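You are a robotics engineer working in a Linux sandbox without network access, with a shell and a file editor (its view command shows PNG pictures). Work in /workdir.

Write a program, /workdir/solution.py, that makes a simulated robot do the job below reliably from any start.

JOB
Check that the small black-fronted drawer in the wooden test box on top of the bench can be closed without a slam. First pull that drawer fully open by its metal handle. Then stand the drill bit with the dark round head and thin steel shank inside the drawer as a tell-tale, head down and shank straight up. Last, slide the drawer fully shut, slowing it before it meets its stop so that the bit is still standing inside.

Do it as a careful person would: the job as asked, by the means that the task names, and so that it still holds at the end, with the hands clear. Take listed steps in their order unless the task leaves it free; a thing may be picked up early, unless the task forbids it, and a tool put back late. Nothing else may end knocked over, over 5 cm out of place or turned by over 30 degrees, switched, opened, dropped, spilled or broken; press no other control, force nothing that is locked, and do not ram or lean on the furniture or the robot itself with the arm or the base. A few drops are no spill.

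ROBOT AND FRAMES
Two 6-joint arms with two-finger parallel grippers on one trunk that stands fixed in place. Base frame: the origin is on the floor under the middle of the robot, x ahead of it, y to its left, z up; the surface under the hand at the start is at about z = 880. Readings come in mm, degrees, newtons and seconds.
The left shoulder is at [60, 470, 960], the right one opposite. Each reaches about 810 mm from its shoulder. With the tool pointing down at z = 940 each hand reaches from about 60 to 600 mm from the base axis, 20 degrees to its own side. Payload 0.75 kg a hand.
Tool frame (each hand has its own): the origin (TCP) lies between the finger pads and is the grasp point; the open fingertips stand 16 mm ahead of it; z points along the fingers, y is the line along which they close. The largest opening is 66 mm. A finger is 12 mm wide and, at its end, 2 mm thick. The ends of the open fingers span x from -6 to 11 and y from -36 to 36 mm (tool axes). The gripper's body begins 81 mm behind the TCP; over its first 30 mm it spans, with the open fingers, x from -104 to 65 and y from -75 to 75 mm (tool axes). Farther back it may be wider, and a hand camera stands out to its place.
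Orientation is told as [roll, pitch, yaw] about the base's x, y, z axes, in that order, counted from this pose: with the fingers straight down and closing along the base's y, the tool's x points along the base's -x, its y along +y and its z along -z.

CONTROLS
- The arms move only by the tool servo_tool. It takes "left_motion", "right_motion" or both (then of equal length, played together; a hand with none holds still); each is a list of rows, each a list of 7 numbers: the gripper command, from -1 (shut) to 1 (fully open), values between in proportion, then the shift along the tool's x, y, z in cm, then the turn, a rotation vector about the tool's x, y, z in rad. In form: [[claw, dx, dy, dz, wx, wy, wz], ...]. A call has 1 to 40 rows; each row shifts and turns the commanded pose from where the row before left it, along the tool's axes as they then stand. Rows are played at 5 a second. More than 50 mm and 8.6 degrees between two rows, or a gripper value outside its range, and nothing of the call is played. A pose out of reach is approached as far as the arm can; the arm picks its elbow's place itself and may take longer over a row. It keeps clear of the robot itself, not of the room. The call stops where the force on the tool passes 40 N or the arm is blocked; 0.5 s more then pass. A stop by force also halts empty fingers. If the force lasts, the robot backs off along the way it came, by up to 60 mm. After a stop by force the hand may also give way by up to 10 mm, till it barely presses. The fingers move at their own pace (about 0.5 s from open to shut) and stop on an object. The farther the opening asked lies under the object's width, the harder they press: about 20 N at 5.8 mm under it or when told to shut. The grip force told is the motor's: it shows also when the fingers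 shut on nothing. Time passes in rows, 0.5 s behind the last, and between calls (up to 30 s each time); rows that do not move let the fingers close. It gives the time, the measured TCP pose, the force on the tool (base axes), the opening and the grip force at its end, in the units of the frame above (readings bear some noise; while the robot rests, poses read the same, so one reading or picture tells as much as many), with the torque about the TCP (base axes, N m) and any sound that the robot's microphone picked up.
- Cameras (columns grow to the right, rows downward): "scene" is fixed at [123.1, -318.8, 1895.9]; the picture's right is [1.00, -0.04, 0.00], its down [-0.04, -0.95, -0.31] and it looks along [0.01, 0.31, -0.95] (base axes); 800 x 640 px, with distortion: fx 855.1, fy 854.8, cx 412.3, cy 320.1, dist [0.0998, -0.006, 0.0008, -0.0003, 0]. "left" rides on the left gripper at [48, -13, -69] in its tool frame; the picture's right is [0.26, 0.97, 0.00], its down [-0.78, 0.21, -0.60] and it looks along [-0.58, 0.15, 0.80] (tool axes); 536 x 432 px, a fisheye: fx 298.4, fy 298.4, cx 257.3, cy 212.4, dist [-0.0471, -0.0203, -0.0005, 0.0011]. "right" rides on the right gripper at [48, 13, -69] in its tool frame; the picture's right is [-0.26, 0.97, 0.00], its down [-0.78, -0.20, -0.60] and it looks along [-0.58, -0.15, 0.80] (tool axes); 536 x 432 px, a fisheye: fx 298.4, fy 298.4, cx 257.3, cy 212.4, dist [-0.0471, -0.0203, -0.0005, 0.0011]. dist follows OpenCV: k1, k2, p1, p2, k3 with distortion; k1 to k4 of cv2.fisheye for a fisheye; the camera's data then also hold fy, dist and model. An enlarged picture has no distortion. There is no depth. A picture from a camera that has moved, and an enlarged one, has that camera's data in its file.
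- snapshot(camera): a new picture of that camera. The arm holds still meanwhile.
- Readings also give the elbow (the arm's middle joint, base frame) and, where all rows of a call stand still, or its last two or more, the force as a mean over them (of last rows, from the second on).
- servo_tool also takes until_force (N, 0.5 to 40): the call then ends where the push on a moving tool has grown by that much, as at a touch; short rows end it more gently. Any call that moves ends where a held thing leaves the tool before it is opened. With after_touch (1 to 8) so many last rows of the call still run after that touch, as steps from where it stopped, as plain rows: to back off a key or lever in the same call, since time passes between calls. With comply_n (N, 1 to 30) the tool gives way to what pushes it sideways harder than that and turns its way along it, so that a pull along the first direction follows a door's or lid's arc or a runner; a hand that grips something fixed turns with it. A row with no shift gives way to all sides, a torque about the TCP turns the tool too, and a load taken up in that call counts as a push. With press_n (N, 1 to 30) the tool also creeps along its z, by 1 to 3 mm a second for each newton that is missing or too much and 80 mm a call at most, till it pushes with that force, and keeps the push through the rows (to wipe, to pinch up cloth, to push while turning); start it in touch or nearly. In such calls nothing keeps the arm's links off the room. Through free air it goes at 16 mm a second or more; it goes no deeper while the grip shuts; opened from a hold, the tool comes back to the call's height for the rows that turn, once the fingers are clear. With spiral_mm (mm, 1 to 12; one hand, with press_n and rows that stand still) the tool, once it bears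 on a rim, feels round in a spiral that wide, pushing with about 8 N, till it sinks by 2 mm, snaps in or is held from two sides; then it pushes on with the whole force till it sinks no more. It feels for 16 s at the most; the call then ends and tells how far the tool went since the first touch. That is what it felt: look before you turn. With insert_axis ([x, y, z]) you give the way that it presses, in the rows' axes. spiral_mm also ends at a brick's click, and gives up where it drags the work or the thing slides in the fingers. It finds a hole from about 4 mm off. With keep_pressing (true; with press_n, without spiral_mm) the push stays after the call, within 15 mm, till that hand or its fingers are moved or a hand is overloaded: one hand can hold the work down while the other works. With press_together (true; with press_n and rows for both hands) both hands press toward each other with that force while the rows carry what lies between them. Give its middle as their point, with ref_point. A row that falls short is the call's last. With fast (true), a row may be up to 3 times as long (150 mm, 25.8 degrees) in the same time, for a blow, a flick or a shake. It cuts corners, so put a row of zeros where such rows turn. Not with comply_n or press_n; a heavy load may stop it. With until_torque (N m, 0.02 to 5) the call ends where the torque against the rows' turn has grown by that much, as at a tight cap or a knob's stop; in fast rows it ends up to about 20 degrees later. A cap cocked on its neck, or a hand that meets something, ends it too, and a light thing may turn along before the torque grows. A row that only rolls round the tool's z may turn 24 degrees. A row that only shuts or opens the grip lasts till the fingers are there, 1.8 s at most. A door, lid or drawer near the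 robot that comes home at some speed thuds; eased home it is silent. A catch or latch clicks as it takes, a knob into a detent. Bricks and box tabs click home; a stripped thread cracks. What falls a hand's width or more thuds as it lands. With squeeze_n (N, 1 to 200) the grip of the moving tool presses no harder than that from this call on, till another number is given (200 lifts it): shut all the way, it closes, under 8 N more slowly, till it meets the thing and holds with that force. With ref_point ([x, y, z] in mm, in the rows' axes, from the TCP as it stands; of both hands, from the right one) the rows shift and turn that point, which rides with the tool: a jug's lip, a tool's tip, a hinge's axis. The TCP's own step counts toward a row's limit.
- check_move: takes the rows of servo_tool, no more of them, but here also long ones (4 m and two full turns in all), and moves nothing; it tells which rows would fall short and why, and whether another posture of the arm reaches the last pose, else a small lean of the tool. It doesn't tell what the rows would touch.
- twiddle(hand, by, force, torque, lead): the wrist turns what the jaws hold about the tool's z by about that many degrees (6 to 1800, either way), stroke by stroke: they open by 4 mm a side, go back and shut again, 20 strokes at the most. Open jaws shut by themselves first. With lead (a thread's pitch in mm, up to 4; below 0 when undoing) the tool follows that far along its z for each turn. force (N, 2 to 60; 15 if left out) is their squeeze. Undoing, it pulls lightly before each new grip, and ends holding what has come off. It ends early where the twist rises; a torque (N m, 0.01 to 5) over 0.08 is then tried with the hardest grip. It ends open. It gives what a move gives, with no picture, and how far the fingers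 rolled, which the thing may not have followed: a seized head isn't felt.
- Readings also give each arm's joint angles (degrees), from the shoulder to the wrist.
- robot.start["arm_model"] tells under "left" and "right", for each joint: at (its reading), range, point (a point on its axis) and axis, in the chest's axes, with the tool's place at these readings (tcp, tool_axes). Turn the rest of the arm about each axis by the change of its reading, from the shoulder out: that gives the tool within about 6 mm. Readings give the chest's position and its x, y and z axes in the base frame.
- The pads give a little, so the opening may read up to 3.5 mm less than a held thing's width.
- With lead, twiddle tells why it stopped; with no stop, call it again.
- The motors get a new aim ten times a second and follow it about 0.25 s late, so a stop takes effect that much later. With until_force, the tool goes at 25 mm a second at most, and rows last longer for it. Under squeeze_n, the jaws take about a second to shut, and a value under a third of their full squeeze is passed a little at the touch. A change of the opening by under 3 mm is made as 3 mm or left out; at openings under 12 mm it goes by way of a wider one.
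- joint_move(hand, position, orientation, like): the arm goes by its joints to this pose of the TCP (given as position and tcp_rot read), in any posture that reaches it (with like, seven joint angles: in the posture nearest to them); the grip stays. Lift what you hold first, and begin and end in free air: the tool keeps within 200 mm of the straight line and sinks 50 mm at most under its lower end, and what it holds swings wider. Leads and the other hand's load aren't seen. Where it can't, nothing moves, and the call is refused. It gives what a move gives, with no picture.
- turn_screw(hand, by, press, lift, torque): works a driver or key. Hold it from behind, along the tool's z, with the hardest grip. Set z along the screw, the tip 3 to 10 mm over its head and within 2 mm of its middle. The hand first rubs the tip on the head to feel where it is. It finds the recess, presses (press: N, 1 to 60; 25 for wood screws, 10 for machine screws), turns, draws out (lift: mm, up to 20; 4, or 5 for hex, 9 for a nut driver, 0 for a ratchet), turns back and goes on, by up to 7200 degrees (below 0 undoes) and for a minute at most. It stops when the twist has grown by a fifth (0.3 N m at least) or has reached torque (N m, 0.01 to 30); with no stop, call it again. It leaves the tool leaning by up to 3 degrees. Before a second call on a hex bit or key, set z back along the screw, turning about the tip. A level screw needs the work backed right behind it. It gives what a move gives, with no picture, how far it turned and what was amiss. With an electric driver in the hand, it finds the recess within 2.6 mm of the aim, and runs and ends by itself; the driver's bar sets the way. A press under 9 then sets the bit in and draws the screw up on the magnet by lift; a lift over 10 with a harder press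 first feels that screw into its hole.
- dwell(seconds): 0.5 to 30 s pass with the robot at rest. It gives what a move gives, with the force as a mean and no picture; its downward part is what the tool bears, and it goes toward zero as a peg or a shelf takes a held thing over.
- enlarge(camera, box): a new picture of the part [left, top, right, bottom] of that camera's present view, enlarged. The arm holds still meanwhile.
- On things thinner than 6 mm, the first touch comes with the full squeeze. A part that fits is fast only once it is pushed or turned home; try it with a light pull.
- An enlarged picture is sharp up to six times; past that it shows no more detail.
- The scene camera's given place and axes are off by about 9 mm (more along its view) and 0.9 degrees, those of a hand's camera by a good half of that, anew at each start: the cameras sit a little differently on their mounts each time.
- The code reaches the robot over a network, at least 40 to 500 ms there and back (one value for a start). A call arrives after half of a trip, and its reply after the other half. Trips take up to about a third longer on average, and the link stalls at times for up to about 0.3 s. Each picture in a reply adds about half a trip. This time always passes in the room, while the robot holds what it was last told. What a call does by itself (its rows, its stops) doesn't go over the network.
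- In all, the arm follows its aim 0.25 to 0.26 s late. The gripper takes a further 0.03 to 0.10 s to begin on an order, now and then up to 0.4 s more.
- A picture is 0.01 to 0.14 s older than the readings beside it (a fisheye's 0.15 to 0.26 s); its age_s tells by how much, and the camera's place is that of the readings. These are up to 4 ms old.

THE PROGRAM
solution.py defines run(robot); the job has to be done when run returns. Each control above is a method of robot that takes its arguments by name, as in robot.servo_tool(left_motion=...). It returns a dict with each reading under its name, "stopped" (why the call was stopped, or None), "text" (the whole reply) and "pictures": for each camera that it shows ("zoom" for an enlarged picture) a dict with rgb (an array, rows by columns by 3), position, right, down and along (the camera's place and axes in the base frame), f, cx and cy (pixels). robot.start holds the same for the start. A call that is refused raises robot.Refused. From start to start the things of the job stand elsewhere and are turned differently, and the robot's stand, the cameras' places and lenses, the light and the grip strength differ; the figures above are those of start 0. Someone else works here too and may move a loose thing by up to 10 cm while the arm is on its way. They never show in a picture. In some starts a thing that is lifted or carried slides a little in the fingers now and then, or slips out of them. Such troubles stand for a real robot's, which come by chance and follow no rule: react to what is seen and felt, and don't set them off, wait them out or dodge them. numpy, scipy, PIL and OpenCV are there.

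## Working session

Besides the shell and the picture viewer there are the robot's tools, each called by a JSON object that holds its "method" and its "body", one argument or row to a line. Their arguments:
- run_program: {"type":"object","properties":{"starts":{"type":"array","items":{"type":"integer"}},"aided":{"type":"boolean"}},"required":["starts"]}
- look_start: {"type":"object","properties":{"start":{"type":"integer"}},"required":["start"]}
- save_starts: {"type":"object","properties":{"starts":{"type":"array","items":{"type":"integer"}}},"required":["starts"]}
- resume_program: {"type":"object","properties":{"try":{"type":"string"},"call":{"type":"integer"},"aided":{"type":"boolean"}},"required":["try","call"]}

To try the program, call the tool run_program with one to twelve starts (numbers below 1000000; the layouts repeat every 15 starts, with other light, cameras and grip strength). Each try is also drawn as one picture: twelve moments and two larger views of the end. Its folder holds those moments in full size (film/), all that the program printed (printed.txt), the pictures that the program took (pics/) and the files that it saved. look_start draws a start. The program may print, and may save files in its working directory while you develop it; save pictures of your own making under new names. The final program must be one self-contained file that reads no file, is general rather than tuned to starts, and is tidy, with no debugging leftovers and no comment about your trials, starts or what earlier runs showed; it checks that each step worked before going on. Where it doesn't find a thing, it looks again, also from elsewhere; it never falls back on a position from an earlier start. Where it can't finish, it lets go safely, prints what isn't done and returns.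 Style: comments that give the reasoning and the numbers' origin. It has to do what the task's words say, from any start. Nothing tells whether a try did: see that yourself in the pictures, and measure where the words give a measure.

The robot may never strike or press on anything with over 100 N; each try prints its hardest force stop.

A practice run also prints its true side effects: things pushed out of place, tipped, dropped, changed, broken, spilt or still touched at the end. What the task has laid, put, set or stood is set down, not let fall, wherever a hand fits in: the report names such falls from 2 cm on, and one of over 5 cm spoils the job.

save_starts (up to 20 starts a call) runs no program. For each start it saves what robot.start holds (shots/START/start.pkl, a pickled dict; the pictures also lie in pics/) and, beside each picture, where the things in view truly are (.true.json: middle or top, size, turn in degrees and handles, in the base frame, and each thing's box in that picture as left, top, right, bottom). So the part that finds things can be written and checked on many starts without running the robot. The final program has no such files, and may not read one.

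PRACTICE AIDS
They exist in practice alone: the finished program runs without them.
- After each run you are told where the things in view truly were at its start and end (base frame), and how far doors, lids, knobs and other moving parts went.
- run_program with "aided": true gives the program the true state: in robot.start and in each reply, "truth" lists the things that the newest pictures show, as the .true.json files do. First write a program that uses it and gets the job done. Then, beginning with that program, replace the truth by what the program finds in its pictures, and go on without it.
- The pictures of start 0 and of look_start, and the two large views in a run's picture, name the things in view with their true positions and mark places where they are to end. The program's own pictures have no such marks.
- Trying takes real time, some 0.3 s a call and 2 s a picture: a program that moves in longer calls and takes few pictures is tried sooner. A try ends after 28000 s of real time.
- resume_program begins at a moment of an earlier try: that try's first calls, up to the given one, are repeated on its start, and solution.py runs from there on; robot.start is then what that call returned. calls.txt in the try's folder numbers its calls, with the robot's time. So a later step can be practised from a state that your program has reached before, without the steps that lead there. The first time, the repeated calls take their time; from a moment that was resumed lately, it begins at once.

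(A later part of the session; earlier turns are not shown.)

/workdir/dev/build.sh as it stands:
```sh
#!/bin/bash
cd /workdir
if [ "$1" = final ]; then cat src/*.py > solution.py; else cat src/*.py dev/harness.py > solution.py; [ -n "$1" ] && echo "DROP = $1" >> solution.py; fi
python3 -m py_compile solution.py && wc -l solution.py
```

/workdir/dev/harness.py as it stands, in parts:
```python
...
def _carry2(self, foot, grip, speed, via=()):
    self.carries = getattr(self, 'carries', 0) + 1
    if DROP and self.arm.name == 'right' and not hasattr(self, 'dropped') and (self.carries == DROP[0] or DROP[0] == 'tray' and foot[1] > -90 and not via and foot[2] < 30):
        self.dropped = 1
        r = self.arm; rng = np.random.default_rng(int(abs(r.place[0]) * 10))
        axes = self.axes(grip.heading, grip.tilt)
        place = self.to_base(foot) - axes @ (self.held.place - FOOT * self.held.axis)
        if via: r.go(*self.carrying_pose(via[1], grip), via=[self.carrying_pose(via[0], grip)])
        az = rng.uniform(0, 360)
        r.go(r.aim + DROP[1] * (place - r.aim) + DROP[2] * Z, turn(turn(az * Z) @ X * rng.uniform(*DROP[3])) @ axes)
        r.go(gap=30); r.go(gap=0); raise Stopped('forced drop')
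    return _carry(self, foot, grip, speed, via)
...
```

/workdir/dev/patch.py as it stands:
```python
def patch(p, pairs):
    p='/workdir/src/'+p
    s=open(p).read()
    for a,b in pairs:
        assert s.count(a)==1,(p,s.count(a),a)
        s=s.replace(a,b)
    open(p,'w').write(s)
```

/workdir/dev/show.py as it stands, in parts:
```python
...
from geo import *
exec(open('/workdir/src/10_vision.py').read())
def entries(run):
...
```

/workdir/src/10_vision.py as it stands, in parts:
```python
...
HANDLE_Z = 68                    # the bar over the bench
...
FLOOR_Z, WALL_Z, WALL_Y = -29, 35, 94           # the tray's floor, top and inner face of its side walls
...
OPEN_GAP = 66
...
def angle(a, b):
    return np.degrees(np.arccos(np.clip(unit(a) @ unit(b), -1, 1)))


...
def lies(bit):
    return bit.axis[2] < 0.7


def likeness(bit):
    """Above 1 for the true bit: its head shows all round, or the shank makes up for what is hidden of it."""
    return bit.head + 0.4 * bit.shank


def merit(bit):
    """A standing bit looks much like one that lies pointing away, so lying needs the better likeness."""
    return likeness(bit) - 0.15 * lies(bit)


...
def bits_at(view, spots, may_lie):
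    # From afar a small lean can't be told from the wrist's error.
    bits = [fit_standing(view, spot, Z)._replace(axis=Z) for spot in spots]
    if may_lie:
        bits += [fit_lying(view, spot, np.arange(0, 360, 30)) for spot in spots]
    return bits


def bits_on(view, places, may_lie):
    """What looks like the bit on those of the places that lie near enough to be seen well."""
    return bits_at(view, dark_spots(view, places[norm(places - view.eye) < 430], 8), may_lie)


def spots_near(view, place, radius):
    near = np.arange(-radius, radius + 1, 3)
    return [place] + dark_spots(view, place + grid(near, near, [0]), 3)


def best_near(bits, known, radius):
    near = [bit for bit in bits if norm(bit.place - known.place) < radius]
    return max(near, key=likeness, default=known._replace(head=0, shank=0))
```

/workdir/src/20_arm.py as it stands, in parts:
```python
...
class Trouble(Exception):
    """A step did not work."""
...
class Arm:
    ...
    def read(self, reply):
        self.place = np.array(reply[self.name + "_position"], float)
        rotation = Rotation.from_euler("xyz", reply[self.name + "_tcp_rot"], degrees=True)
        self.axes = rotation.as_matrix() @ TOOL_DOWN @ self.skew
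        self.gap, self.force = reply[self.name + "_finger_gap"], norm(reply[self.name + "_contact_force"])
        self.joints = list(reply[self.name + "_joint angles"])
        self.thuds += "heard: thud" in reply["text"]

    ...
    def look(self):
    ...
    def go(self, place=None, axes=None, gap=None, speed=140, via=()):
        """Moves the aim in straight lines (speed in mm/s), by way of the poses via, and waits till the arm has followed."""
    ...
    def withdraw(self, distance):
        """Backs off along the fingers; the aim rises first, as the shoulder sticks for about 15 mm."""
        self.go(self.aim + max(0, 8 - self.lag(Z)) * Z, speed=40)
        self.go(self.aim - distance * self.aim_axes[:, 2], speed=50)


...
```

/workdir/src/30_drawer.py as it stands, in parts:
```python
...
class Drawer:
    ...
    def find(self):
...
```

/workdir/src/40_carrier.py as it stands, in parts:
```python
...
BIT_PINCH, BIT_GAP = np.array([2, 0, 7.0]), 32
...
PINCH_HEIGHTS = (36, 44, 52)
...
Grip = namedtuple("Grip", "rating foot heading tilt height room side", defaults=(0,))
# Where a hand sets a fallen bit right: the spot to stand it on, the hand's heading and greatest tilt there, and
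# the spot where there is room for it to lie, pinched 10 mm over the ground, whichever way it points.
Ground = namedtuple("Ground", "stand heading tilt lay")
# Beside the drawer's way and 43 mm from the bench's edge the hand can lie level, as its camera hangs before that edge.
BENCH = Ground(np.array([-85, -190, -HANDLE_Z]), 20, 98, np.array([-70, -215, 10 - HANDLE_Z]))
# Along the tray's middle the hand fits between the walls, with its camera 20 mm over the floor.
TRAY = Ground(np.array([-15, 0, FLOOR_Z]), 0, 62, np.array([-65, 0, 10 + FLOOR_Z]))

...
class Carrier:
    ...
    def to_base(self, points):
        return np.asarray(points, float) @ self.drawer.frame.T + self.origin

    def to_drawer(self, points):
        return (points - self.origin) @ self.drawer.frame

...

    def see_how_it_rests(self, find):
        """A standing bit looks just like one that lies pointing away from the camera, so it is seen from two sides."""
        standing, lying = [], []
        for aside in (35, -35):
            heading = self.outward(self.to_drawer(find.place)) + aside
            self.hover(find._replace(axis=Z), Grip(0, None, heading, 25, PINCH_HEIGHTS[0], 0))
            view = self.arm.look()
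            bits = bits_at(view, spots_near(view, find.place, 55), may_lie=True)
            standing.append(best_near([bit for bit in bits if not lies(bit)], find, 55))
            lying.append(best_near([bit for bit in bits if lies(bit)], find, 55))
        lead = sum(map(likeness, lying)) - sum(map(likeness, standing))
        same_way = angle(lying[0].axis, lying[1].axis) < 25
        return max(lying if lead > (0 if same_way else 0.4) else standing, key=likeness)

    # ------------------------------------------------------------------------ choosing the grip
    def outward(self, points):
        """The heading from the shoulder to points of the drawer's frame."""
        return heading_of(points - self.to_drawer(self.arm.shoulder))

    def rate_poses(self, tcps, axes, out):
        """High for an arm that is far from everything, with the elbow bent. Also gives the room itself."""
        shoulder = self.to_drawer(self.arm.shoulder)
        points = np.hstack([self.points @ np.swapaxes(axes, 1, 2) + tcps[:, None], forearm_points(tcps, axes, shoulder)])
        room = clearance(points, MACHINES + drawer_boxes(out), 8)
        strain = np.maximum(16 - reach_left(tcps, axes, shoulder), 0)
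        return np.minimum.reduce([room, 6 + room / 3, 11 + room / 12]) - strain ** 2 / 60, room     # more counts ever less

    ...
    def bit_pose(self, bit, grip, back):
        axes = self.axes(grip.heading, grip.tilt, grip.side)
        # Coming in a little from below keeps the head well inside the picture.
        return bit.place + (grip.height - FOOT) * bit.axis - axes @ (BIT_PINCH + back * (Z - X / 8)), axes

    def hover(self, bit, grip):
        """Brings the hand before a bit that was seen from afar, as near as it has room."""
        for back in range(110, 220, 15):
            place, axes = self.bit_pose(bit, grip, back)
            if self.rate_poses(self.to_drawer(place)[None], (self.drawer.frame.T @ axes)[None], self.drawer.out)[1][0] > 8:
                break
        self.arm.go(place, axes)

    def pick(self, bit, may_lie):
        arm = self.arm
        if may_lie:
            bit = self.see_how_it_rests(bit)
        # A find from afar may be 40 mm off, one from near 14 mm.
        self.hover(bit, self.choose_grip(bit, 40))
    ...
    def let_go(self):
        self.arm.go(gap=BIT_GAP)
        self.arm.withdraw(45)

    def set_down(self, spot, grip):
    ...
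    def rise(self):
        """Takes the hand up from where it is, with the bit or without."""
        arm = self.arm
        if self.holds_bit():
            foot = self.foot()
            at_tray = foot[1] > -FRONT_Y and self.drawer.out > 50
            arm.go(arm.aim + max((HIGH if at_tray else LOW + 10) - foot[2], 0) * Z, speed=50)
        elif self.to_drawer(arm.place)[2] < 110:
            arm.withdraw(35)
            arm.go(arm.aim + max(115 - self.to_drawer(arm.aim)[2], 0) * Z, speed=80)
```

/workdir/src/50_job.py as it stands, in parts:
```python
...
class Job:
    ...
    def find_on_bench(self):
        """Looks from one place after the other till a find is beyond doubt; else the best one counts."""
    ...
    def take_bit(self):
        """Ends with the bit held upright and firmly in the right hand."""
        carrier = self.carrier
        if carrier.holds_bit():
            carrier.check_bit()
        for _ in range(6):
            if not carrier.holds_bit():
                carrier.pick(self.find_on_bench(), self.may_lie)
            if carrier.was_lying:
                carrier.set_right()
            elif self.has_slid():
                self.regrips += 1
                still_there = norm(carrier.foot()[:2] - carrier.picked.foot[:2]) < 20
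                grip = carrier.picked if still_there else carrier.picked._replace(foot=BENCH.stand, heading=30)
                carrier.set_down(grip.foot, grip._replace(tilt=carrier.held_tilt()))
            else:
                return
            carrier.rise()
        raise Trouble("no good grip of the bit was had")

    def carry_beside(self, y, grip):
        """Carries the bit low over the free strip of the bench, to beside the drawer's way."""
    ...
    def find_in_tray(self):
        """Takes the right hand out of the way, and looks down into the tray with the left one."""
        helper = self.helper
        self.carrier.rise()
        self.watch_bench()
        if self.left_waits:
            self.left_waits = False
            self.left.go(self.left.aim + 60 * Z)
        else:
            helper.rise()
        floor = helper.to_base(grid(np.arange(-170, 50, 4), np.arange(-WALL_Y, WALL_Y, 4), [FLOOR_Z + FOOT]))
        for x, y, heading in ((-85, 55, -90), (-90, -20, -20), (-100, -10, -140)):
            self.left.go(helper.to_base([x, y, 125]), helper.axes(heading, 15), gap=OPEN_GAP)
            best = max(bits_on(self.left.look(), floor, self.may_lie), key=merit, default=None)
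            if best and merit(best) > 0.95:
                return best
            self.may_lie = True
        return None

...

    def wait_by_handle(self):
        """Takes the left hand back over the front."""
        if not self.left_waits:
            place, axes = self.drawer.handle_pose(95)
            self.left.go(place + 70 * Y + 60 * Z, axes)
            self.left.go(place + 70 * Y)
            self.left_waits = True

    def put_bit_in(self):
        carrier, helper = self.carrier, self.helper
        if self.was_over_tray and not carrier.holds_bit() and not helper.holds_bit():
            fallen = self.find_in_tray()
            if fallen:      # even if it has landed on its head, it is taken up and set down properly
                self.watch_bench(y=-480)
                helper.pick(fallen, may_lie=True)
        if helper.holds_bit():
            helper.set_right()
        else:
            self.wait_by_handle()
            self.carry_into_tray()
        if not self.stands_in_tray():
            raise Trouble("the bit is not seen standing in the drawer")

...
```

```bash
cd /workdir && python3 - <<'E'
import sys; sys.path.insert(0,'dev')
from patch import patch
s=open('src/10_vision.py').read().rstrip('\n')+'''


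def how_it_rests(views, find):
    """A standing bit looks just like one that lies pointing away from the camera; views from two sides tell."""
    standing, lying = [], []
    for view in views:
        bits = bits_at(view, spots_near(view, find.place, 55), may_lie=True)
        standing.append(best_near([bit for bit in bits if not lies(bit)], find, 55))
        lying.append(best_near([bit for bit in bits if lies(bit)], find, 55))
    lead = sum(map(likeness, lying)) - sum(map(likeness, standing))
    same_way = angle(lying[0].axis, lying[1].axis) < 25
    return max(lying if lead > (0 if same_way else 0.4) else standing, key=likeness)


'''
open('src/10_vision.py','w').write(s)
c=open('src/40_carrier.py').read()
a=c.index('    def see_how_it_rests'); b=c.index('    # ------------------------------------------------------------------------ choosing the grip')
c=c[:a]+'''    def see_from_two_sides(self, find):
        views = []
        for aside in (35, -35):
            heading = self.outward(self.to_drawer(find.place)) + aside
            self.hover(find._replace(axis=Z), Grip(0, None, heading, 25, PINCH_HEIGHTS[0], 0))
            views.append(self.arm.look())
        return how_it_rests(views, find)

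'''+c[b:]
open('src/40_carrier.py','w').write(c)
patch('40_carrier.py',[
('''        for back in range(110, 220, 15):
            place, axes = self.bit_pose(bit, grip, back)
            if self.rate_poses(self.to_drawer(place)[None], (self.drawer.frame.T @ axes)[None], self.drawer.out)[1][0] > 8:
                break
        self.arm.go(place, axes)

    def pick(self, bit, may_lie):
        arm = self.arm
        if may_lie:
            bit = self.see_how_it_rests(bit)
''','''        places, axes = map(np.array, zip(*[self.bit_pose(bit, grip, back) for back in range(110, 220, 15)]))
        room = self.rate_poses(self.to_drawer(places), self.drawer.frame.T @ axes, self.drawer.out)[1]
        if room.max() < -8:
            self.letdowns.append(bit.place)
            raise Trouble("there is no room for the hand before the bit")
        i = np.argmax(np.minimum(room, 8))
        self.arm.go(places[i], axes[i])

    def pick(self, bit):
        arm = self.arm
'''),
('''        self.arm.go(gap=BIT_GAP)
        self.arm.withdraw(45)
''','''        self.arm.go(gap=BIT_GAP)
        self.rise()
'''),
('''        elif self.to_drawer(arm.place)[2] < 110:
            arm.withdraw(35)
''','''        elif self.to_drawer(arm.aim)[2] < 110:
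            arm.withdraw(self.ground.back)
'''),
('''# Where a hand sets a fallen bit right: the spot to stand it on, the hand's heading and greatest tilt there, and
# the spot where there is room for it to lie, pinched 10 mm over the ground, whichever way it points.
Ground = namedtuple("Ground", "stand heading tilt lay")
''','''# Where a hand sets a fallen bit right: the spot to stand it on, the hand's heading and greatest tilt there, the spot
# where it has room to lie (pinched 10 mm over the ground), and how far the empty hand may back off before it rises.
Ground = namedtuple("Ground", "stand heading tilt lay back")
'''),
('np.array([-70, -215, 10 - HANDLE_Z]))','np.array([-70, -215, 10 - HANDLE_Z]), 70)'),
('np.array([-65, 0, 10 + FLOOR_Z]))','np.array([-65, 0, 10 + FLOOR_Z]), 10)'),
('TRAY = Ground(np.array([-15, 0, FLOOR_Z])','TRAY = Ground(np.array([-10, 0, FLOOR_Z])'),
])
j=open('src/50_job.py').read()
a=j.index('        for x, y, heading in ((-85, 55, -90)'); b=j.index('    def wait_by_handle')
j=j[:a]+'''        views, bits = [], []
        for place, heading, tilt in (([-85, 55, 125], -90, 15), ([-130, 0, 115], -15, 5)):
            self.left.go(helper.to_base(place), helper.axes(heading, tilt), gap=OPEN_GAP)
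            views.append(self.left.look())
            bits += [bit for bit in bits_on(views[-1], floor, self.may_lie) if merit(bit) > 0.95]
            if bits and not self.may_lie:
                return max(bits, key=merit)
            self.may_lie = True
        return how_it_rests(views, max(bits, key=merit)) if bits else None

    def stands_in_tray(self):
        bit = self.find_in_tray()
        return bit is not None and not lies(bit) and likeness(bit) > 0.95

'''+j[b:]
open('src/50_job.py','w').write(j)
patch('50_job.py',[
('''                carrier.pick(self.find_on_bench(), self.may_lie)
''','''                bit = self.find_on_bench()
                carrier.pick(carrier.see_from_two_sides(bit) if self.may_lie else bit)
'''),
('''            else:
                return
            carrier.rise()
''','''            else:
                return
'''),
('helper.pick(fallen, may_lie=True)','helper.pick(fallen)'),
])
p='/workdir/dev/harness.py'; s=open(p).read()
s=s.replace("r.go(gap=30); r.go(gap=0); raise","r.go(gap=45); r.go(r.aim + 45 * Z); r.go(gap=0); raise")
open(p,'w').write(s)
E
dev/build.sh "('tray',0,0,(8,20))"
```

```text
1445 solution.py
```

{"method": "run_program", "body": {
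  "starts": [161,162,163,170],
  "aided": true
}}

```text
start 161: the program ran to its end; ended at 257 s after 138 calls; force stops 0; side effects: none; picture: runs/045_start161/film.png
truly, at the start (base frame, mm): test drawer middle [523.0, 110.0, 937.0], slid to 0.0 (shut 0.0, open 220.0); 26 mm cup bit middle [279.0, -286.0, 914.0], turned -178.0 degrees; runner tester switch middle [397.0, -90.0, 978.0], turned to -0.0 degrees (shut 0.0, open 90.0); runner tester zero button middle [403.0, -90.0, 920.0], slid to -0.0 (shut 0.0, open 5.0); grooved carcass middle [370.0, 452.0, 927.0], turned 180.0 degrees; branding press ram middle [469.0, -360.0, 1043.0], slid to -0.0 (shut 0.0, open 44.0); dowels drawer middle [444.0, 44.0, 716.0], slid to 0.0 (shut 0.0, open 336.0); mortised block middle [590.0, 432.0, 899.0], turned 180.0 degrees
truly, at the end (base frame, mm): test drawer middle [523.0, 110.0, 937.0], slid to -0.0 (shut 0.0, open 220.0); 26 mm cup bit middle [576.0, 107.0, 953.0], turned -142.0 degrees; runner tester switch middle [397.0, -90.0, 978.0], turned to -0.0 degrees (shut 0.0, open 90.0); runner tester zero button middle [403.0, -90.0, 920.0], slid to -0.0 (shut 0.0, open 5.0); dowels drawer middle [444.0, 44.0, 716.0], slid to 0.0 (shut 0.0, open 336.0); branding press ram middle [469.0, -360.0, 1043.0], slid to -0.0 (shut 0.0, open 44.0); grooved carcass middle [370.0, 452.0, 927.0], turned 180.0 degrees; blank plaque middle [289.0, -511.0, 889.0], turned -90.0 degrees; die heater switch middle [347.0, -515.0, 928.0], turned to -0.0 degrees (shut 0.0, open 90.0); branding press lever middle [473.0, -415.0, 1280.0], turned to -0.0 degrees (shut 0.0, open 80.0); mortised block middle [590.0, 432.0, 899.0], turned 180.0 degrees
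truly, parts that move: test drawer slides from 0 (shut) to 220 (open) mm: 0 at the start, 0 to 220 on the way, -0 at the end; runner tester switch turns from 0 (shut) to 90 (open) degrees: -0 at the start, -0 to -0 on the way, -0 at the end; runner tester zero button slides from 0 (shut) to 5 (open) mm: -0 at the start, -0 to -0 on the way, -0 at the end; branding press ram slides from 0 (shut) to 44 (open) mm: -0 at the start, -0 to -0 on the way, -0 at the end; dowels drawer slides from 0 (shut) to 336 (open) mm: 0 at the start, 0 to 0 on the way, 0 at the end; die heater switch turns from 0 (shut) to 90 (open) degrees: -0 at the start, -0 to -0 on the way, -0 at the end; branding press lever turns from 0 (shut) to 80 (open) degrees: -0 at the start, -0 to -0 on the way, -0 at the end; screws drawer slides from 0 (shut) to 336 (open) mm: 0 at the start, 0 to 0 on the way, 0 at the end
Trying again: forced drop.

start 162: the program ran to its end; ended at 560 s after 229 calls; force stops 0; side effects: cup bit tipped; cup bit was dropped, not set down; 26 mm cup bit was let fall 5 cm into its place; picture: runs/045_start162/film.png
truly, at the start (base frame, mm): test drawer middle [523.0, 160.0, 937.0], slid to 0.0 (shut 0.0, open 220.0); 26 mm cup bit middle [308.0, -256.0, 914.0], turned 130.0 degrees; runner tester switch middle [397.0, -40.0, 978.0], turned to -0.0 degrees (shut 0.0, open 90.0); runner tester zero button middle [403.0, -40.0, 920.0], slid to -0.0 (shut 0.0, open 5.0); branding press ram middle [469.0, -310.0, 1043.0], slid to -0.0 (shut 0.0, open 44.0); grooved carcass middle [370.0, 502.0, 927.0], turned 180.0 degrees; blank plaque middle [289.0, -407.0, 889.0], turned -90.0 degrees; dowels drawer middle [444.0, 94.0, 716.0], slid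 to 0.0 (shut 0.0, open 336.0); die heater switch middle [347.0, -465.0, 928.0], turned to -0.0 degrees (shut 0.0, open 90.0)
truly, at the end (base frame, mm): test drawer middle [303.0, 160.0, 937.0], slid to 220.0 (shut 0.0, open 220.0); 26 mm cup bit middle [239.0, 209.0, 929.0], turned 179.0 degrees; test drawer tray top [319.0, 160.0, 919.0], turned -90.0 degrees; runner tester switch middle [397.0, -40.0, 978.0], turned to -0.0 degrees (shut 0.0, open 90.0); runner tester zero button middle [403.0, -40.0, 920.0], slid to -0.0 (shut 0.0, open 5.0); branding press ram middle [469.0, -310.0, 1043.0], slid to -0.0 (shut 0.0, open 44.0); blank plaque middle [289.0, -407.0, 889.0], turned -90.0 degrees; grooved carcass middle [370.0, 502.0, 927.0], turned 180.0 degrees; die heater switch middle [347.0, -465.0, 928.0], turned to -0.0 degrees (shut 0.0, open 90.0); branding press lever middle [473.0, -365.0, 1280.0], turned to -0.0 degrees (shut 0.0, open 80.0); dowels drawer middle [444.0, 94.0, 716.0], slid to 0.0 (shut 0.0, open 336.0)
truly, parts that move: test drawer slides from 0 (shut) to 220 (open) mm: 0 at the start, 0 to 220 on the way, 220 at the end; runner tester switch turns from 0 (shut) to 90 (open) degrees: -0 at the start, -0 to -0 on the way, -0 at the end; runner tester zero button slides from 0 (shut) to 5 (open) mm: -0 at the start, -0 to -0 on the way, -0 at the end; branding press ram slides from 0 (shut) to 44 (open) mm: -0 at the start, -0 to -0 on the way, -0 at the end; dowels drawer slides from 0 (shut) to 336 (open) mm: 0 at the start, 0 to 0 on the way, 0 at the end; die heater switch turns from 0 (shut) to 90 (open) degrees: -0 at the start, -0 to -0 on the way, -0 at the end; branding press lever turns from 0 (shut) to 80 (open) degrees: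 -0 at the start, -0 to -0 on the way, -0 at the end; screws drawer slides from 0 (shut) to 336 (open) mm: 0 at the start, 0 to 0 on the way, 0 at the end
Trying again: the bit slid in the fingers.
Trying again: forced drop.
Trying again: the bit is not where it was seen.
Trying again: the bit was not found.
Trying again: the bit was not found.
Trying again: the bit is not where it was seen.
Trying again: the bit is not where it was seen.
Trying again: the bit is not where it was seen.
Trying again: the bit is not where it was seen.
Giving up: the bit was not found. Not done: the bit does not stand in the drawer; the drawer is not shut on the bit.

start 163: the program ran to its end; ended at 552 s after 372 calls; force stops 0; side effects: none; picture: runs/045_start163/film.png
truly, at the start (base frame, mm): test drawer middle [623.0, 60.0, 937.0], slid to 0.0 (shut 0.0, open 220.0); 26 mm cup bit middle [365.0, -89.0, 914.0], turned -100.0 degrees; runner tester switch middle [497.0, -140.0, 978.0], turned to -0.0 degrees (shut 0.0, open 90.0); blank plaque middle [389.0, -281.0, 889.0], turned -90.0 degrees; runner tester zero button middle [503.0, -140.0, 920.0], slid to -0.0 (shut 0.0, open 5.0); grooved carcass middle [470.0, 402.0, 927.0], turned 180.0 degrees
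truly, at the end (base frame, mm): test drawer middle [623.0, 60.0, 937.0], slid to -0.0 (shut 0.0, open 220.0); 26 mm cup bit middle [688.0, 55.0, 953.0], turned -17.0 degrees; runner tester switch middle [497.0, -140.0, 978.0], turned to -0.0 degrees (shut 0.0, open 90.0); blank plaque middle [389.0, -281.0, 889.0], turned -90.0 degrees; runner tester zero button middle [503.0, -140.0, 920.0], slid to -0.0 (shut 0.0, open 5.0); branding press ram middle [569.0, -410.0, 1043.0], slid to -0.0 (shut 0.0, open 44.0); dowels drawer middle [544.0, -6.0, 716.0], slid to 0.0 (shut 0.0, open 336.0); grooved carcass middle [470.0, 402.0, 927.0], turned 180.0 degrees; branding press lever middle [573.0, -465.0, 1280.0], turned to -0.0 degrees (shut 0.0, open 80.0); die heater switch middle [447.0, -565.0, 928.0], turned to -0.0 degrees (shut 0.0, open 90.0)
truly, parts that move: test drawer slides from 0 (shut) to 220 (open) mm: 0 at the start, 0 to 220 on the way, -0 at the end; runner tester switch turns from 0 (shut) to 90 (open) degrees: -0 at the start, -0 to -0 on the way, -0 at the end; runner tester zero button slides from 0 (shut) to 5 (open) mm: -0 at the start, -0 to -0 on the way, -0 at the end; branding press ram slides from 0 (shut) to 44 (open) mm: -0 at the start, -0 to -0 on the way, -0 at the end; dowels drawer slides from 0 (shut) to 336 (open) mm: 0 at the start, 0 to 0 on the way, 0 at the end; branding press lever turns from 0 (shut) to 80 (open) degrees: -0 at the start, -0 to -0 on the way, -0 at the end; die heater switch turns from 0 (shut) to 90 (open) degrees: -0 at the start, -0 to -0 on the way, -0 at the end; screws drawer slides from 0 (shut) to 336 (open) mm: 0 at the start, 0 to 0 on the way, 0 at the end
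Trying again: forced drop.
Trying again: the bit is not seen standing in the drawer.
Trying again: the bit did not come to stand.
Trying again: the bit did not come to stand.
Trying again: the bit did not come to stand.
Trying again: the bit did not come to stand.
Trying again: the bit did not come to stand.
Trying again: the bit did not come to stand.

start 170: the program ran to its end; ended at 285 s after 162 calls; force stops 0; side effects: none; picture: runs/045_start170/film.png
truly, at the start (base frame, mm): test drawer middle [573.0, 110.0, 937.0], slid to 0.0 (shut 0.0, open 220.0); 26 mm cup bit middle [385.0, -74.0, 914.0], turned 124.0 degrees; test drawer tray top [589.0, 110.0, 919.0], turned -90.0 degrees; runner tester switch middle [447.0, -90.0, 978.0], turned to -0.0 degrees (shut 0.0, open 90.0); runner tester zero button middle [453.0, -90.0, 920.0], slid to -0.0 (shut 0.0, open 5.0); blank plaque middle [339.0, -294.0, 889.0], turned -90.0 degrees; grooved carcass middle [420.0, 452.0, 927.0], turned 180.0 degrees; branding press ram middle [519.0, -360.0, 1043.0], slid to -0.0 (shut 0.0, open 44.0); dowels drawer middle [494.0, 44.0, 716.0], slid to 0.0 (shut 0.0, open 336.0)
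truly, at the end (base frame, mm): test drawer middle [573.0, 110.0, 937.0], slid to -0.0 (shut 0.0, open 220.0); 26 mm cup bit middle [630.0, 110.0, 953.0], turned 132.0 degrees; runner tester switch middle [447.0, -90.0, 978.0], turned to -0.0 degrees (shut 0.0, open 90.0); runner tester zero button middle [453.0, -90.0, 920.0], slid to -0.0 (shut 0.0, open 5.0); blank plaque middle [339.0, -294.0, 889.0], turned -90.0 degrees; dowels drawer middle [494.0, 44.0, 716.0], slid to 0.0 (shut 0.0, open 336.0); branding press ram middle [519.0, -360.0, 1043.0], slid to -0.0 (shut 0.0, open 44.0); grooved carcass middle [420.0, 452.0, 927.0], turned 180.0 degrees; branding press lever middle [523.0, -415.0, 1280.0], turned to -0.0 degrees (shut 0.0, open 80.0); die heater switch middle [397.0, -515.0, 928.0], turned to -0.0 degrees (shut 0.0, open 90.0); mortised block middle [640.0, 432.0, 899.0], turned 180.0 degrees
truly, parts that move: test drawer slides from 0 (shut) to 220 (open) mm: 0 at the start, 0 to 220 on the way, -0 at the end; runner tester switch turns from 0 (shut) to 90 (open) degrees: -0 at the start, -0 to -0 on the way, -0 at the end; runner tester zero button slides from 0 (shut) to 5 (open) mm: -0 at the start, -0 to -0 on the way, -0 at the end; branding press ram slides from 0 (shut) to 44 (open) mm: -0 at the start, -0 to -0 on the way, -0 at the end; dowels drawer slides from 0 (shut) to 336 (open) mm: 0 at the start, 0 to 0 on the way, 0 at the end; die heater switch turns from 0 (shut) to 90 (open) degrees: -0 at the start, -0 to -0 on the way, -0 at the end; branding press lever turns from 0 (shut) to 80 (open) degrees: -0 at the start, -0 to -0 on the way, -0 at the end; screws drawer slides from 0 (shut) to 336 (open) mm: 0 at the start, 0 to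 0 on the way, 0 at the end
Trying again: forced drop.
Trying again: something is in the left hand's way.
```

```bash
cd /workdir && f(){ awk '/forced drop/{f=1} f' runs/045_start$1/trace.txt | grep -v "withdraw\|watch_bench\|after_trouble\|feel<\|R rise" | cut -c1-150; }; echo 162; f 162 | head -26; echo 163; f 163 | awk '/^place/{f=1} f' | head -14; echo 170; f 170 | head -22
```

```text
162
Trying again: forced drop.
110 L find_in_tray<put_bit_in  t193 p[  87.   241.2 1072.4] lag[ 0.7 -0.4  6.2] r1.4 F[ 2 -1 -8] g43.6 f0
111 L find_in_tray<put_bit_in  t195 p[ 283.   228.6 1068.1] lag[ 2.6 -0.2  0.5] r0.5 F[-10   8  -9] g65.5 f0
112   bit err[168.3  89.4  -7.7] ax[ 0.6 56.7 -8.2] head 0.88 shank 0.00 ([239.0, 209.0, 929.0], 98)
113 L find_in_tray<put_bit_in  t201 p[ 240.8  175.6 1058.8] lag[-0.2 -2.2 -0.2] r0.4 F[-6 12 -9] g65.5 f0
114   bit err[  9.3 -19.1 -26.9] ax[ 0.   0.  57.3] head 0.75 shank 0.70 ([239.0, 209.0, 929.0], 98)
114   bit err[  9.    6.8 -49. ] ax[ 6.1 56.2 -9.2] head 0.73 shank 0.61 ([239.0, 209.0, 929.0], 98)
114   bit err[-38.7 -78.5 -60.5] ax[12.4 11.1 54.8] head 0.61 shank 0.79 ([239.0, 209.0, 929.0], 98)
114   bit err[ 10.7 -18.9 -33.1] ax[ 0.   0.  57.3] head 0.78 shank 0.70 ([239.0, 209.0, 929.0], 98)
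114   bit err[ 10.4 -18.8 -32.7] ax[ 0.   0.  57.3] head 0.75 shank 0.70 ([239.0, 209.0, 929.0], 98)
114   bit err[ 14.2  10.7 -70.4] ax[ 5.5 56.4 -8.3] head 0.72 shank 0.64 ([239.0, 209.0, 929.0], 98)
114   bit err[ 14.5  10.8 -72.1] ax[ 5.3 56.4 -8.6] head 0.75 shank 0.63 ([239.0, 209.0, 929.0], 98)
plan r5.9 [-120.9   16.8  -29. ] h0 t12 H36 room9.2 s0
116 L hover<pick               t219 p[ 210.7  189.  1019.7] lag[-1.8  1.1  4. ] r0.8 F[  6 -13   5] g65.5 f0
Trying again: the bit is not where it was seen.
124 L find_in_tray<put_bit_in  t232 p[ 284.6  229.7 1069. ] lag[ 1.  -1.3 -0.4] r0.2 F[-10   7  -8] g65.5 f0
126 L find_in_tray<put_bit_in  t238 p[ 240.5  175.4 1059.6] lag[ 0.1 -2.  -1. ] r0.5 F[-5 10 -6] g65.5 f0
127   bit err[  7.1 -18.5 -21.3] ax[ 0.   0.  57.3] head 0.69 shank 0.62 ([239.0, 209.0, 929.0], 98)
127   bit err[ 11.5   6.9 -43.4] ax[14.7 54.6 -9. ] head 0.74 shank 0.43 ([239.0, 209.0, 929.0], 98)
127   bit err[-63.9 -51.3  -0.3] ax[-56.7  -1.3  -8.1] head 0.86 shank 0.00 ([239.0, 209.0, 929.0], 98)
127   bit err[-64.3 -19.1   3.3] ax[-56.7   0.5  -8.1] head 0.87 shank 0.00 ([239.0, 209.0, 929.0], 98)
128 L wait_by_handle<put_bit_in t247 p[  85.3  237.7 1067.6] lag[1.1 2.2 3.1] r0.8 F[ -4 -12   2] g65.5 f0
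129 L wait_by_handle<put_bit_in t248 p[  87.   239.3 1012.9] lag[-0.6  0.6 -2.2] r1.0 F[-1  0  6] g65.5 f0
131   bit err[ 157.9 -417.5  -33.9] ax[ 55.2  -8.1 -13. ] head 0.59 shank 0.79 ([239.0, 209.0, 929.0], 98)
135   bit err[ 163.6 -415.2  -40.8] ax[55.5 11.7 -8.3] head 0.58 shank 0.71 ([239.0, 209.0, 929.0], 98)
137   bit err[ 151.4 -446.9  -52.2] ax[  5.3 -56.5  -8. ] head 0.76 shank 0.66 ([239.0, 209.0, 929.0], 98)
163
place r4.3 [-101.5  -46.7  -12.5] h0 t62 H46 room7.8 s-10 [-10   0 -29]
148 L carry<_carry2            t250 p[ 460.1   58.5 1006.5] lag[  1.    1.3 -15.9] r2.3 F[0 1 4] g8.6 f33
held [36.3  0.4 16.9] 80.5 H46 foot [-6.7 -2.2  9.9] share 0.75 [471.0, 53.0, 999.0] 20
150 L carry<_carry2            t252 p[458.5  58.3 997.5] lag[ -0.8   0.8 -18.2] r2.7 F[ 3 -4  6] g8.6 f32
held [36.2  0.3 16.8] 80.6 H46 foot [-8.3 -2.8  0.9] share 0.90 [470.0, 53.0, 990.0] 19
held [36.2  0.3 16.8] 80.6 H46 foot [ -6.6  -4.9 -34. ] share 0.55 [471.0, 50.0, 956.0] 19
Trying again: the bit did not come to stand.
172 L set_right<put_bit_in     t279 p[458.1  56.9 984.5] lag[-0.4  2.2 -4.8] r1.3 F[ 13 -14   5] g8.6 f33
173 L set_right<put_bit_in     t280 p[401.   57.6 971.5] lag[-2.6  1.6  8.2] r0.4 F[ 21 -26   4] g8.6 f33
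held [35.7 -0.1 15.3] 82.7 H46 foot [-89.6 -35.    5.6] share 0.89 [399.0, 55.0, 955.0] 80
175 L set_right<put_bit_in     t283 p[400.9  57.7 973.4] lag[-2.5  1.5  6.3] r0.6 F[ 15 -22   3] g8.6 f32
place r4.3 [-101.5  -46.7  -12.5] h0 t62 H46 room7.8 s-10 [-10   0 -29]
176 L carry<_carry2            t286 p[ 460.7   59.  1004.8] lag[ -1.6   0.6 -13.9] r2.2 F[ 2 -5  4] g8.6 f33
held [35.7  0.  17.1] 80.1 H46 foot [-5.6 -2.1  8.6] share 0.69 [472.0, 54.0, 997.0] 17
170
Trying again: forced drop.
 68 L find_in_tray<put_bit_in  t110 p[ 130.7  180.9 1073.1] lag[-0.6  2.5  7.6] r1.6 F[ 1 -3 -8] g43.7 f0
 69 L find_in_tray<put_bit_in  t112 p[ 330.   172.8 1072.6] lag[ 2.  -1.2 -2.1] r0.6 F[-11   9  -7] g65.7 f0
 70   bit err[-0.6 -8.6  2.9] ax[-0.5  4.  57.2] head 1.00 shank 0.95 ([360.0, 147.0, 953.0], 0)
 70   bit err[ 12.  -34.6 -29.8] ax[ 25.3 -50.3 -10.5] head 0.94 shank 0.78 ([360.0, 147.0, 953.0], 0)
 71 L find_in_tray<put_bit_in  t118 p[ 287.4  118.3 1062.5] lag[-0.4 -1.7 -2. ] r0.4 F[-8 13 -9] g65.7 f0
 72   bit err[-1.1  1.3 -1.1] ax[ 0.3 -0.2 57.3] head 1.00 shank 0.93 ([360.0, 147.0, 953.0], 0)
 72   bit err[ 22.7   7.1 -28.8] ax[55.3 12.9 -7.9] head 1.00 shank 0.66 ([360.0, 147.0, 953.0], 0)
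 72   bit err[-0.7 -8.4  3.1] ax[-0.5  4.  57.2] head 1.00 shank 0.95 ([360.0, 147.0, 953.0], 0)
 72   bit err[-0.6 -8.7  2.7] ax[-0.5  3.9 57.2] head 1.00 shank 0.95 ([360.0, 147.0, 953.0], 0)
 72   bit err[ 12.1 -34.6 -29.9] ax[ 25.3 -50.3 -10.5] head 0.94 shank 0.76 ([360.0, 147.0, 953.0], 0)
 72   bit err[ 12.1 -34.6 -29.8] ax[ 25.3 -50.3 -10.5] head 0.94 shank 0.78 ([360.0, 147.0, 953.0], 0)
 72   bit err[  5.7   2.7 -15.8] ax[-2.4  1.1 57.2] head 0.64 shank 0.71 ([360.0, 147.0, 953.0], 0)
 72   bit err[-1.   1.3 -1.1] ax[ 0.4 -0.2 57.3] head 1.00 shank 0.90 ([360.0, 147.0, 953.0], 0)
 72   bit err[ 25.6   8.7 -34.7] ax[54.5 15.2 -9.1] head 1.00 shank 0.57 ([360.0, 147.0, 953.0], 0)
 72   bit err[ 22.7   7.1 -28.8] ax[55.3 12.9 -7.9] head 1.00 shank 0.66 ([360.0, 147.0, 953.0], 0)
plan r11.4 [-57.4  20.1 -29. ] h30 t26 H36 room27.8 s0
 74 L hover<pick               t132 p[ 306.9  106.  1059.6] lag[-0.9 -0.3 -1.9] r0.2 F[-4 11 -4] g65.7 f0
 75   bit err[-4.7  8.4 -6.1] ax[ 2.8 -1.1 57.2] head 1.00 shank 0.83 ([360.0, 147.0, 953.0], 0)
plan r10.2 [-63.   39.4 -29. ] h60 t26 H36 room22.6 s0
 76 L lower_to<pick            t139 p[338.5 125.4 997.1] lag[ 1.1  2.7 -2.1] r0.5 F[-8 14 -3] g31.5 f0
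 77   bit err[-5.1  5.3 -5.1] ax[ 4.4  0.1 57.1] head 1.00 shank 0.86 ([360.0, 147.0, 953.0], 0)
```

```bash
cd /workdir && python3 dev/show.py 3 1 45.162:112,114,117 41.161:67 45.163:153,171 2>&1 | tail -1; awk '/^153/{f=1} f' runs/045_start163/trace.txt | head -19 | cut -c1-100 | sed -n '1,3p;12,19p'; awk '/^ 77/{f=1} f' runs/045_start170/trace.txt | head -10 | cut -c1-130
```

```text
KeyError: 153
153 L feel<set_down            t254 p[458.9  56.8 991.1] lag[ -1.2   2.3 -16.8] r2.5 F[ 2 -4  5] g8.
154 L feel<set_down            t255 p[458.7  57.3 988.9] lag[ -1.    1.8 -17.1] r2.6 F[ 1 -3  6] g8.
155 L feel<set_down            t256 p[458.8  57.2 985.3] lag[ -1.1   1.9 -16. ] r2.4 F[0 0 4] g8.6 f
164 L feel<set_down            t267 p[459.4  56.3 963.8] lag[ -1.7   2.8 -17. ] r2.5 F[-1 -1  5] g8.
165 L feel<set_down            t268 p[459.7  56.4 963.1] lag[ -2.    2.7 -18.8] r2.7 F[ 3 -6  5] g8.
166 L feel<set_down            t269 p[459.8  56.4 963. ] lag[ -2.1   2.7 -21.2] r2.8 F[ 2 -3  6] g8.
167 L feel<set_down            t270 p[459.9  56.3 962.9] lag[ -2.2   2.8 -23.6] r3.1 F[ 2 -3  8] g8.
held [36.2  0.3 16.8] 80.6 H46 foot [ -6.6  -4.9 -34. ] share 0.55 [471.0, 50.0, 956.0] 19
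Trying again: the bit did not come to stand.
169 R after_trouble_with_bit<persist t271 p[ 312.5 -416.9 1090.5] lag[ 2.3  3.9 -3. ] r1.4 F[0 0 1] 
170 L rise<after_trouble_with_bit t274 p[ 458.1   58.7 1035. ] lag[-0.4  0.4 11.2] r0.5 F[  1   3 -1
 77   bit err[-5.1  5.3 -5.1] ax[ 4.4  0.1 57.1] head 1.00 shank 0.86 ([360.0, 147.0, 953.0], 0)
 77   bit err[-4.9  5.6 -5.4] ax[ 4.7  0.4 57.1] head 1.00 shank 0.84 ([360.0, 147.0, 953.0], 0)
 78 L lower_to<pick            t141 p[347.5 135.8 970.7] lag[ 0.8  4.9 -2.6] r0.3 F[ 2 -7  5] g31.5 f0
 79   bit err[-3.1  5.4 -4. ] ax[ 5.3  1.7 57. ] head 0.97 shank 0.77 ([360.0, 147.0, 953.0], 0)
 79   bit err[-3.1  5.4 -4.1] ax[ 5.3  1.6 57. ] head 0.96 shank 0.75 ([360.0, 147.0, 953.0], 0)
 80 L bring<pick               t143 p[357.2 153.1 947.3] lag[0.  3.6 8. ] r1.1 F[  8 -14   2] g31.5 f0
Trying again: something is in the left hand's way.
 81 R after_trouble_with_bit<persist t144 p[ 267.8 -364.6 1086.3] lag[-0.4  0.6  1.7] r0.4 F[5 4 1] g66.1 f0
 82 L withdraw<rise            t145 p[357.3 153.4 947.2] lag[-0.1  3.3  8.1] r1.1 F[  7 -12   2] g31.5 f0
 83 L withdraw<rise            t146 p[356.8 152.4 953.2] lag[-1.8  0.5 11.1] r1.3 F[-2  5 -8] g31.5 f0
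```

```bash
cd /workdir && python3 dev/show.py 2 1.3 45.162:112,114,117 41.161:67 2>&1 | tail -1
```

```text
(no output)
```

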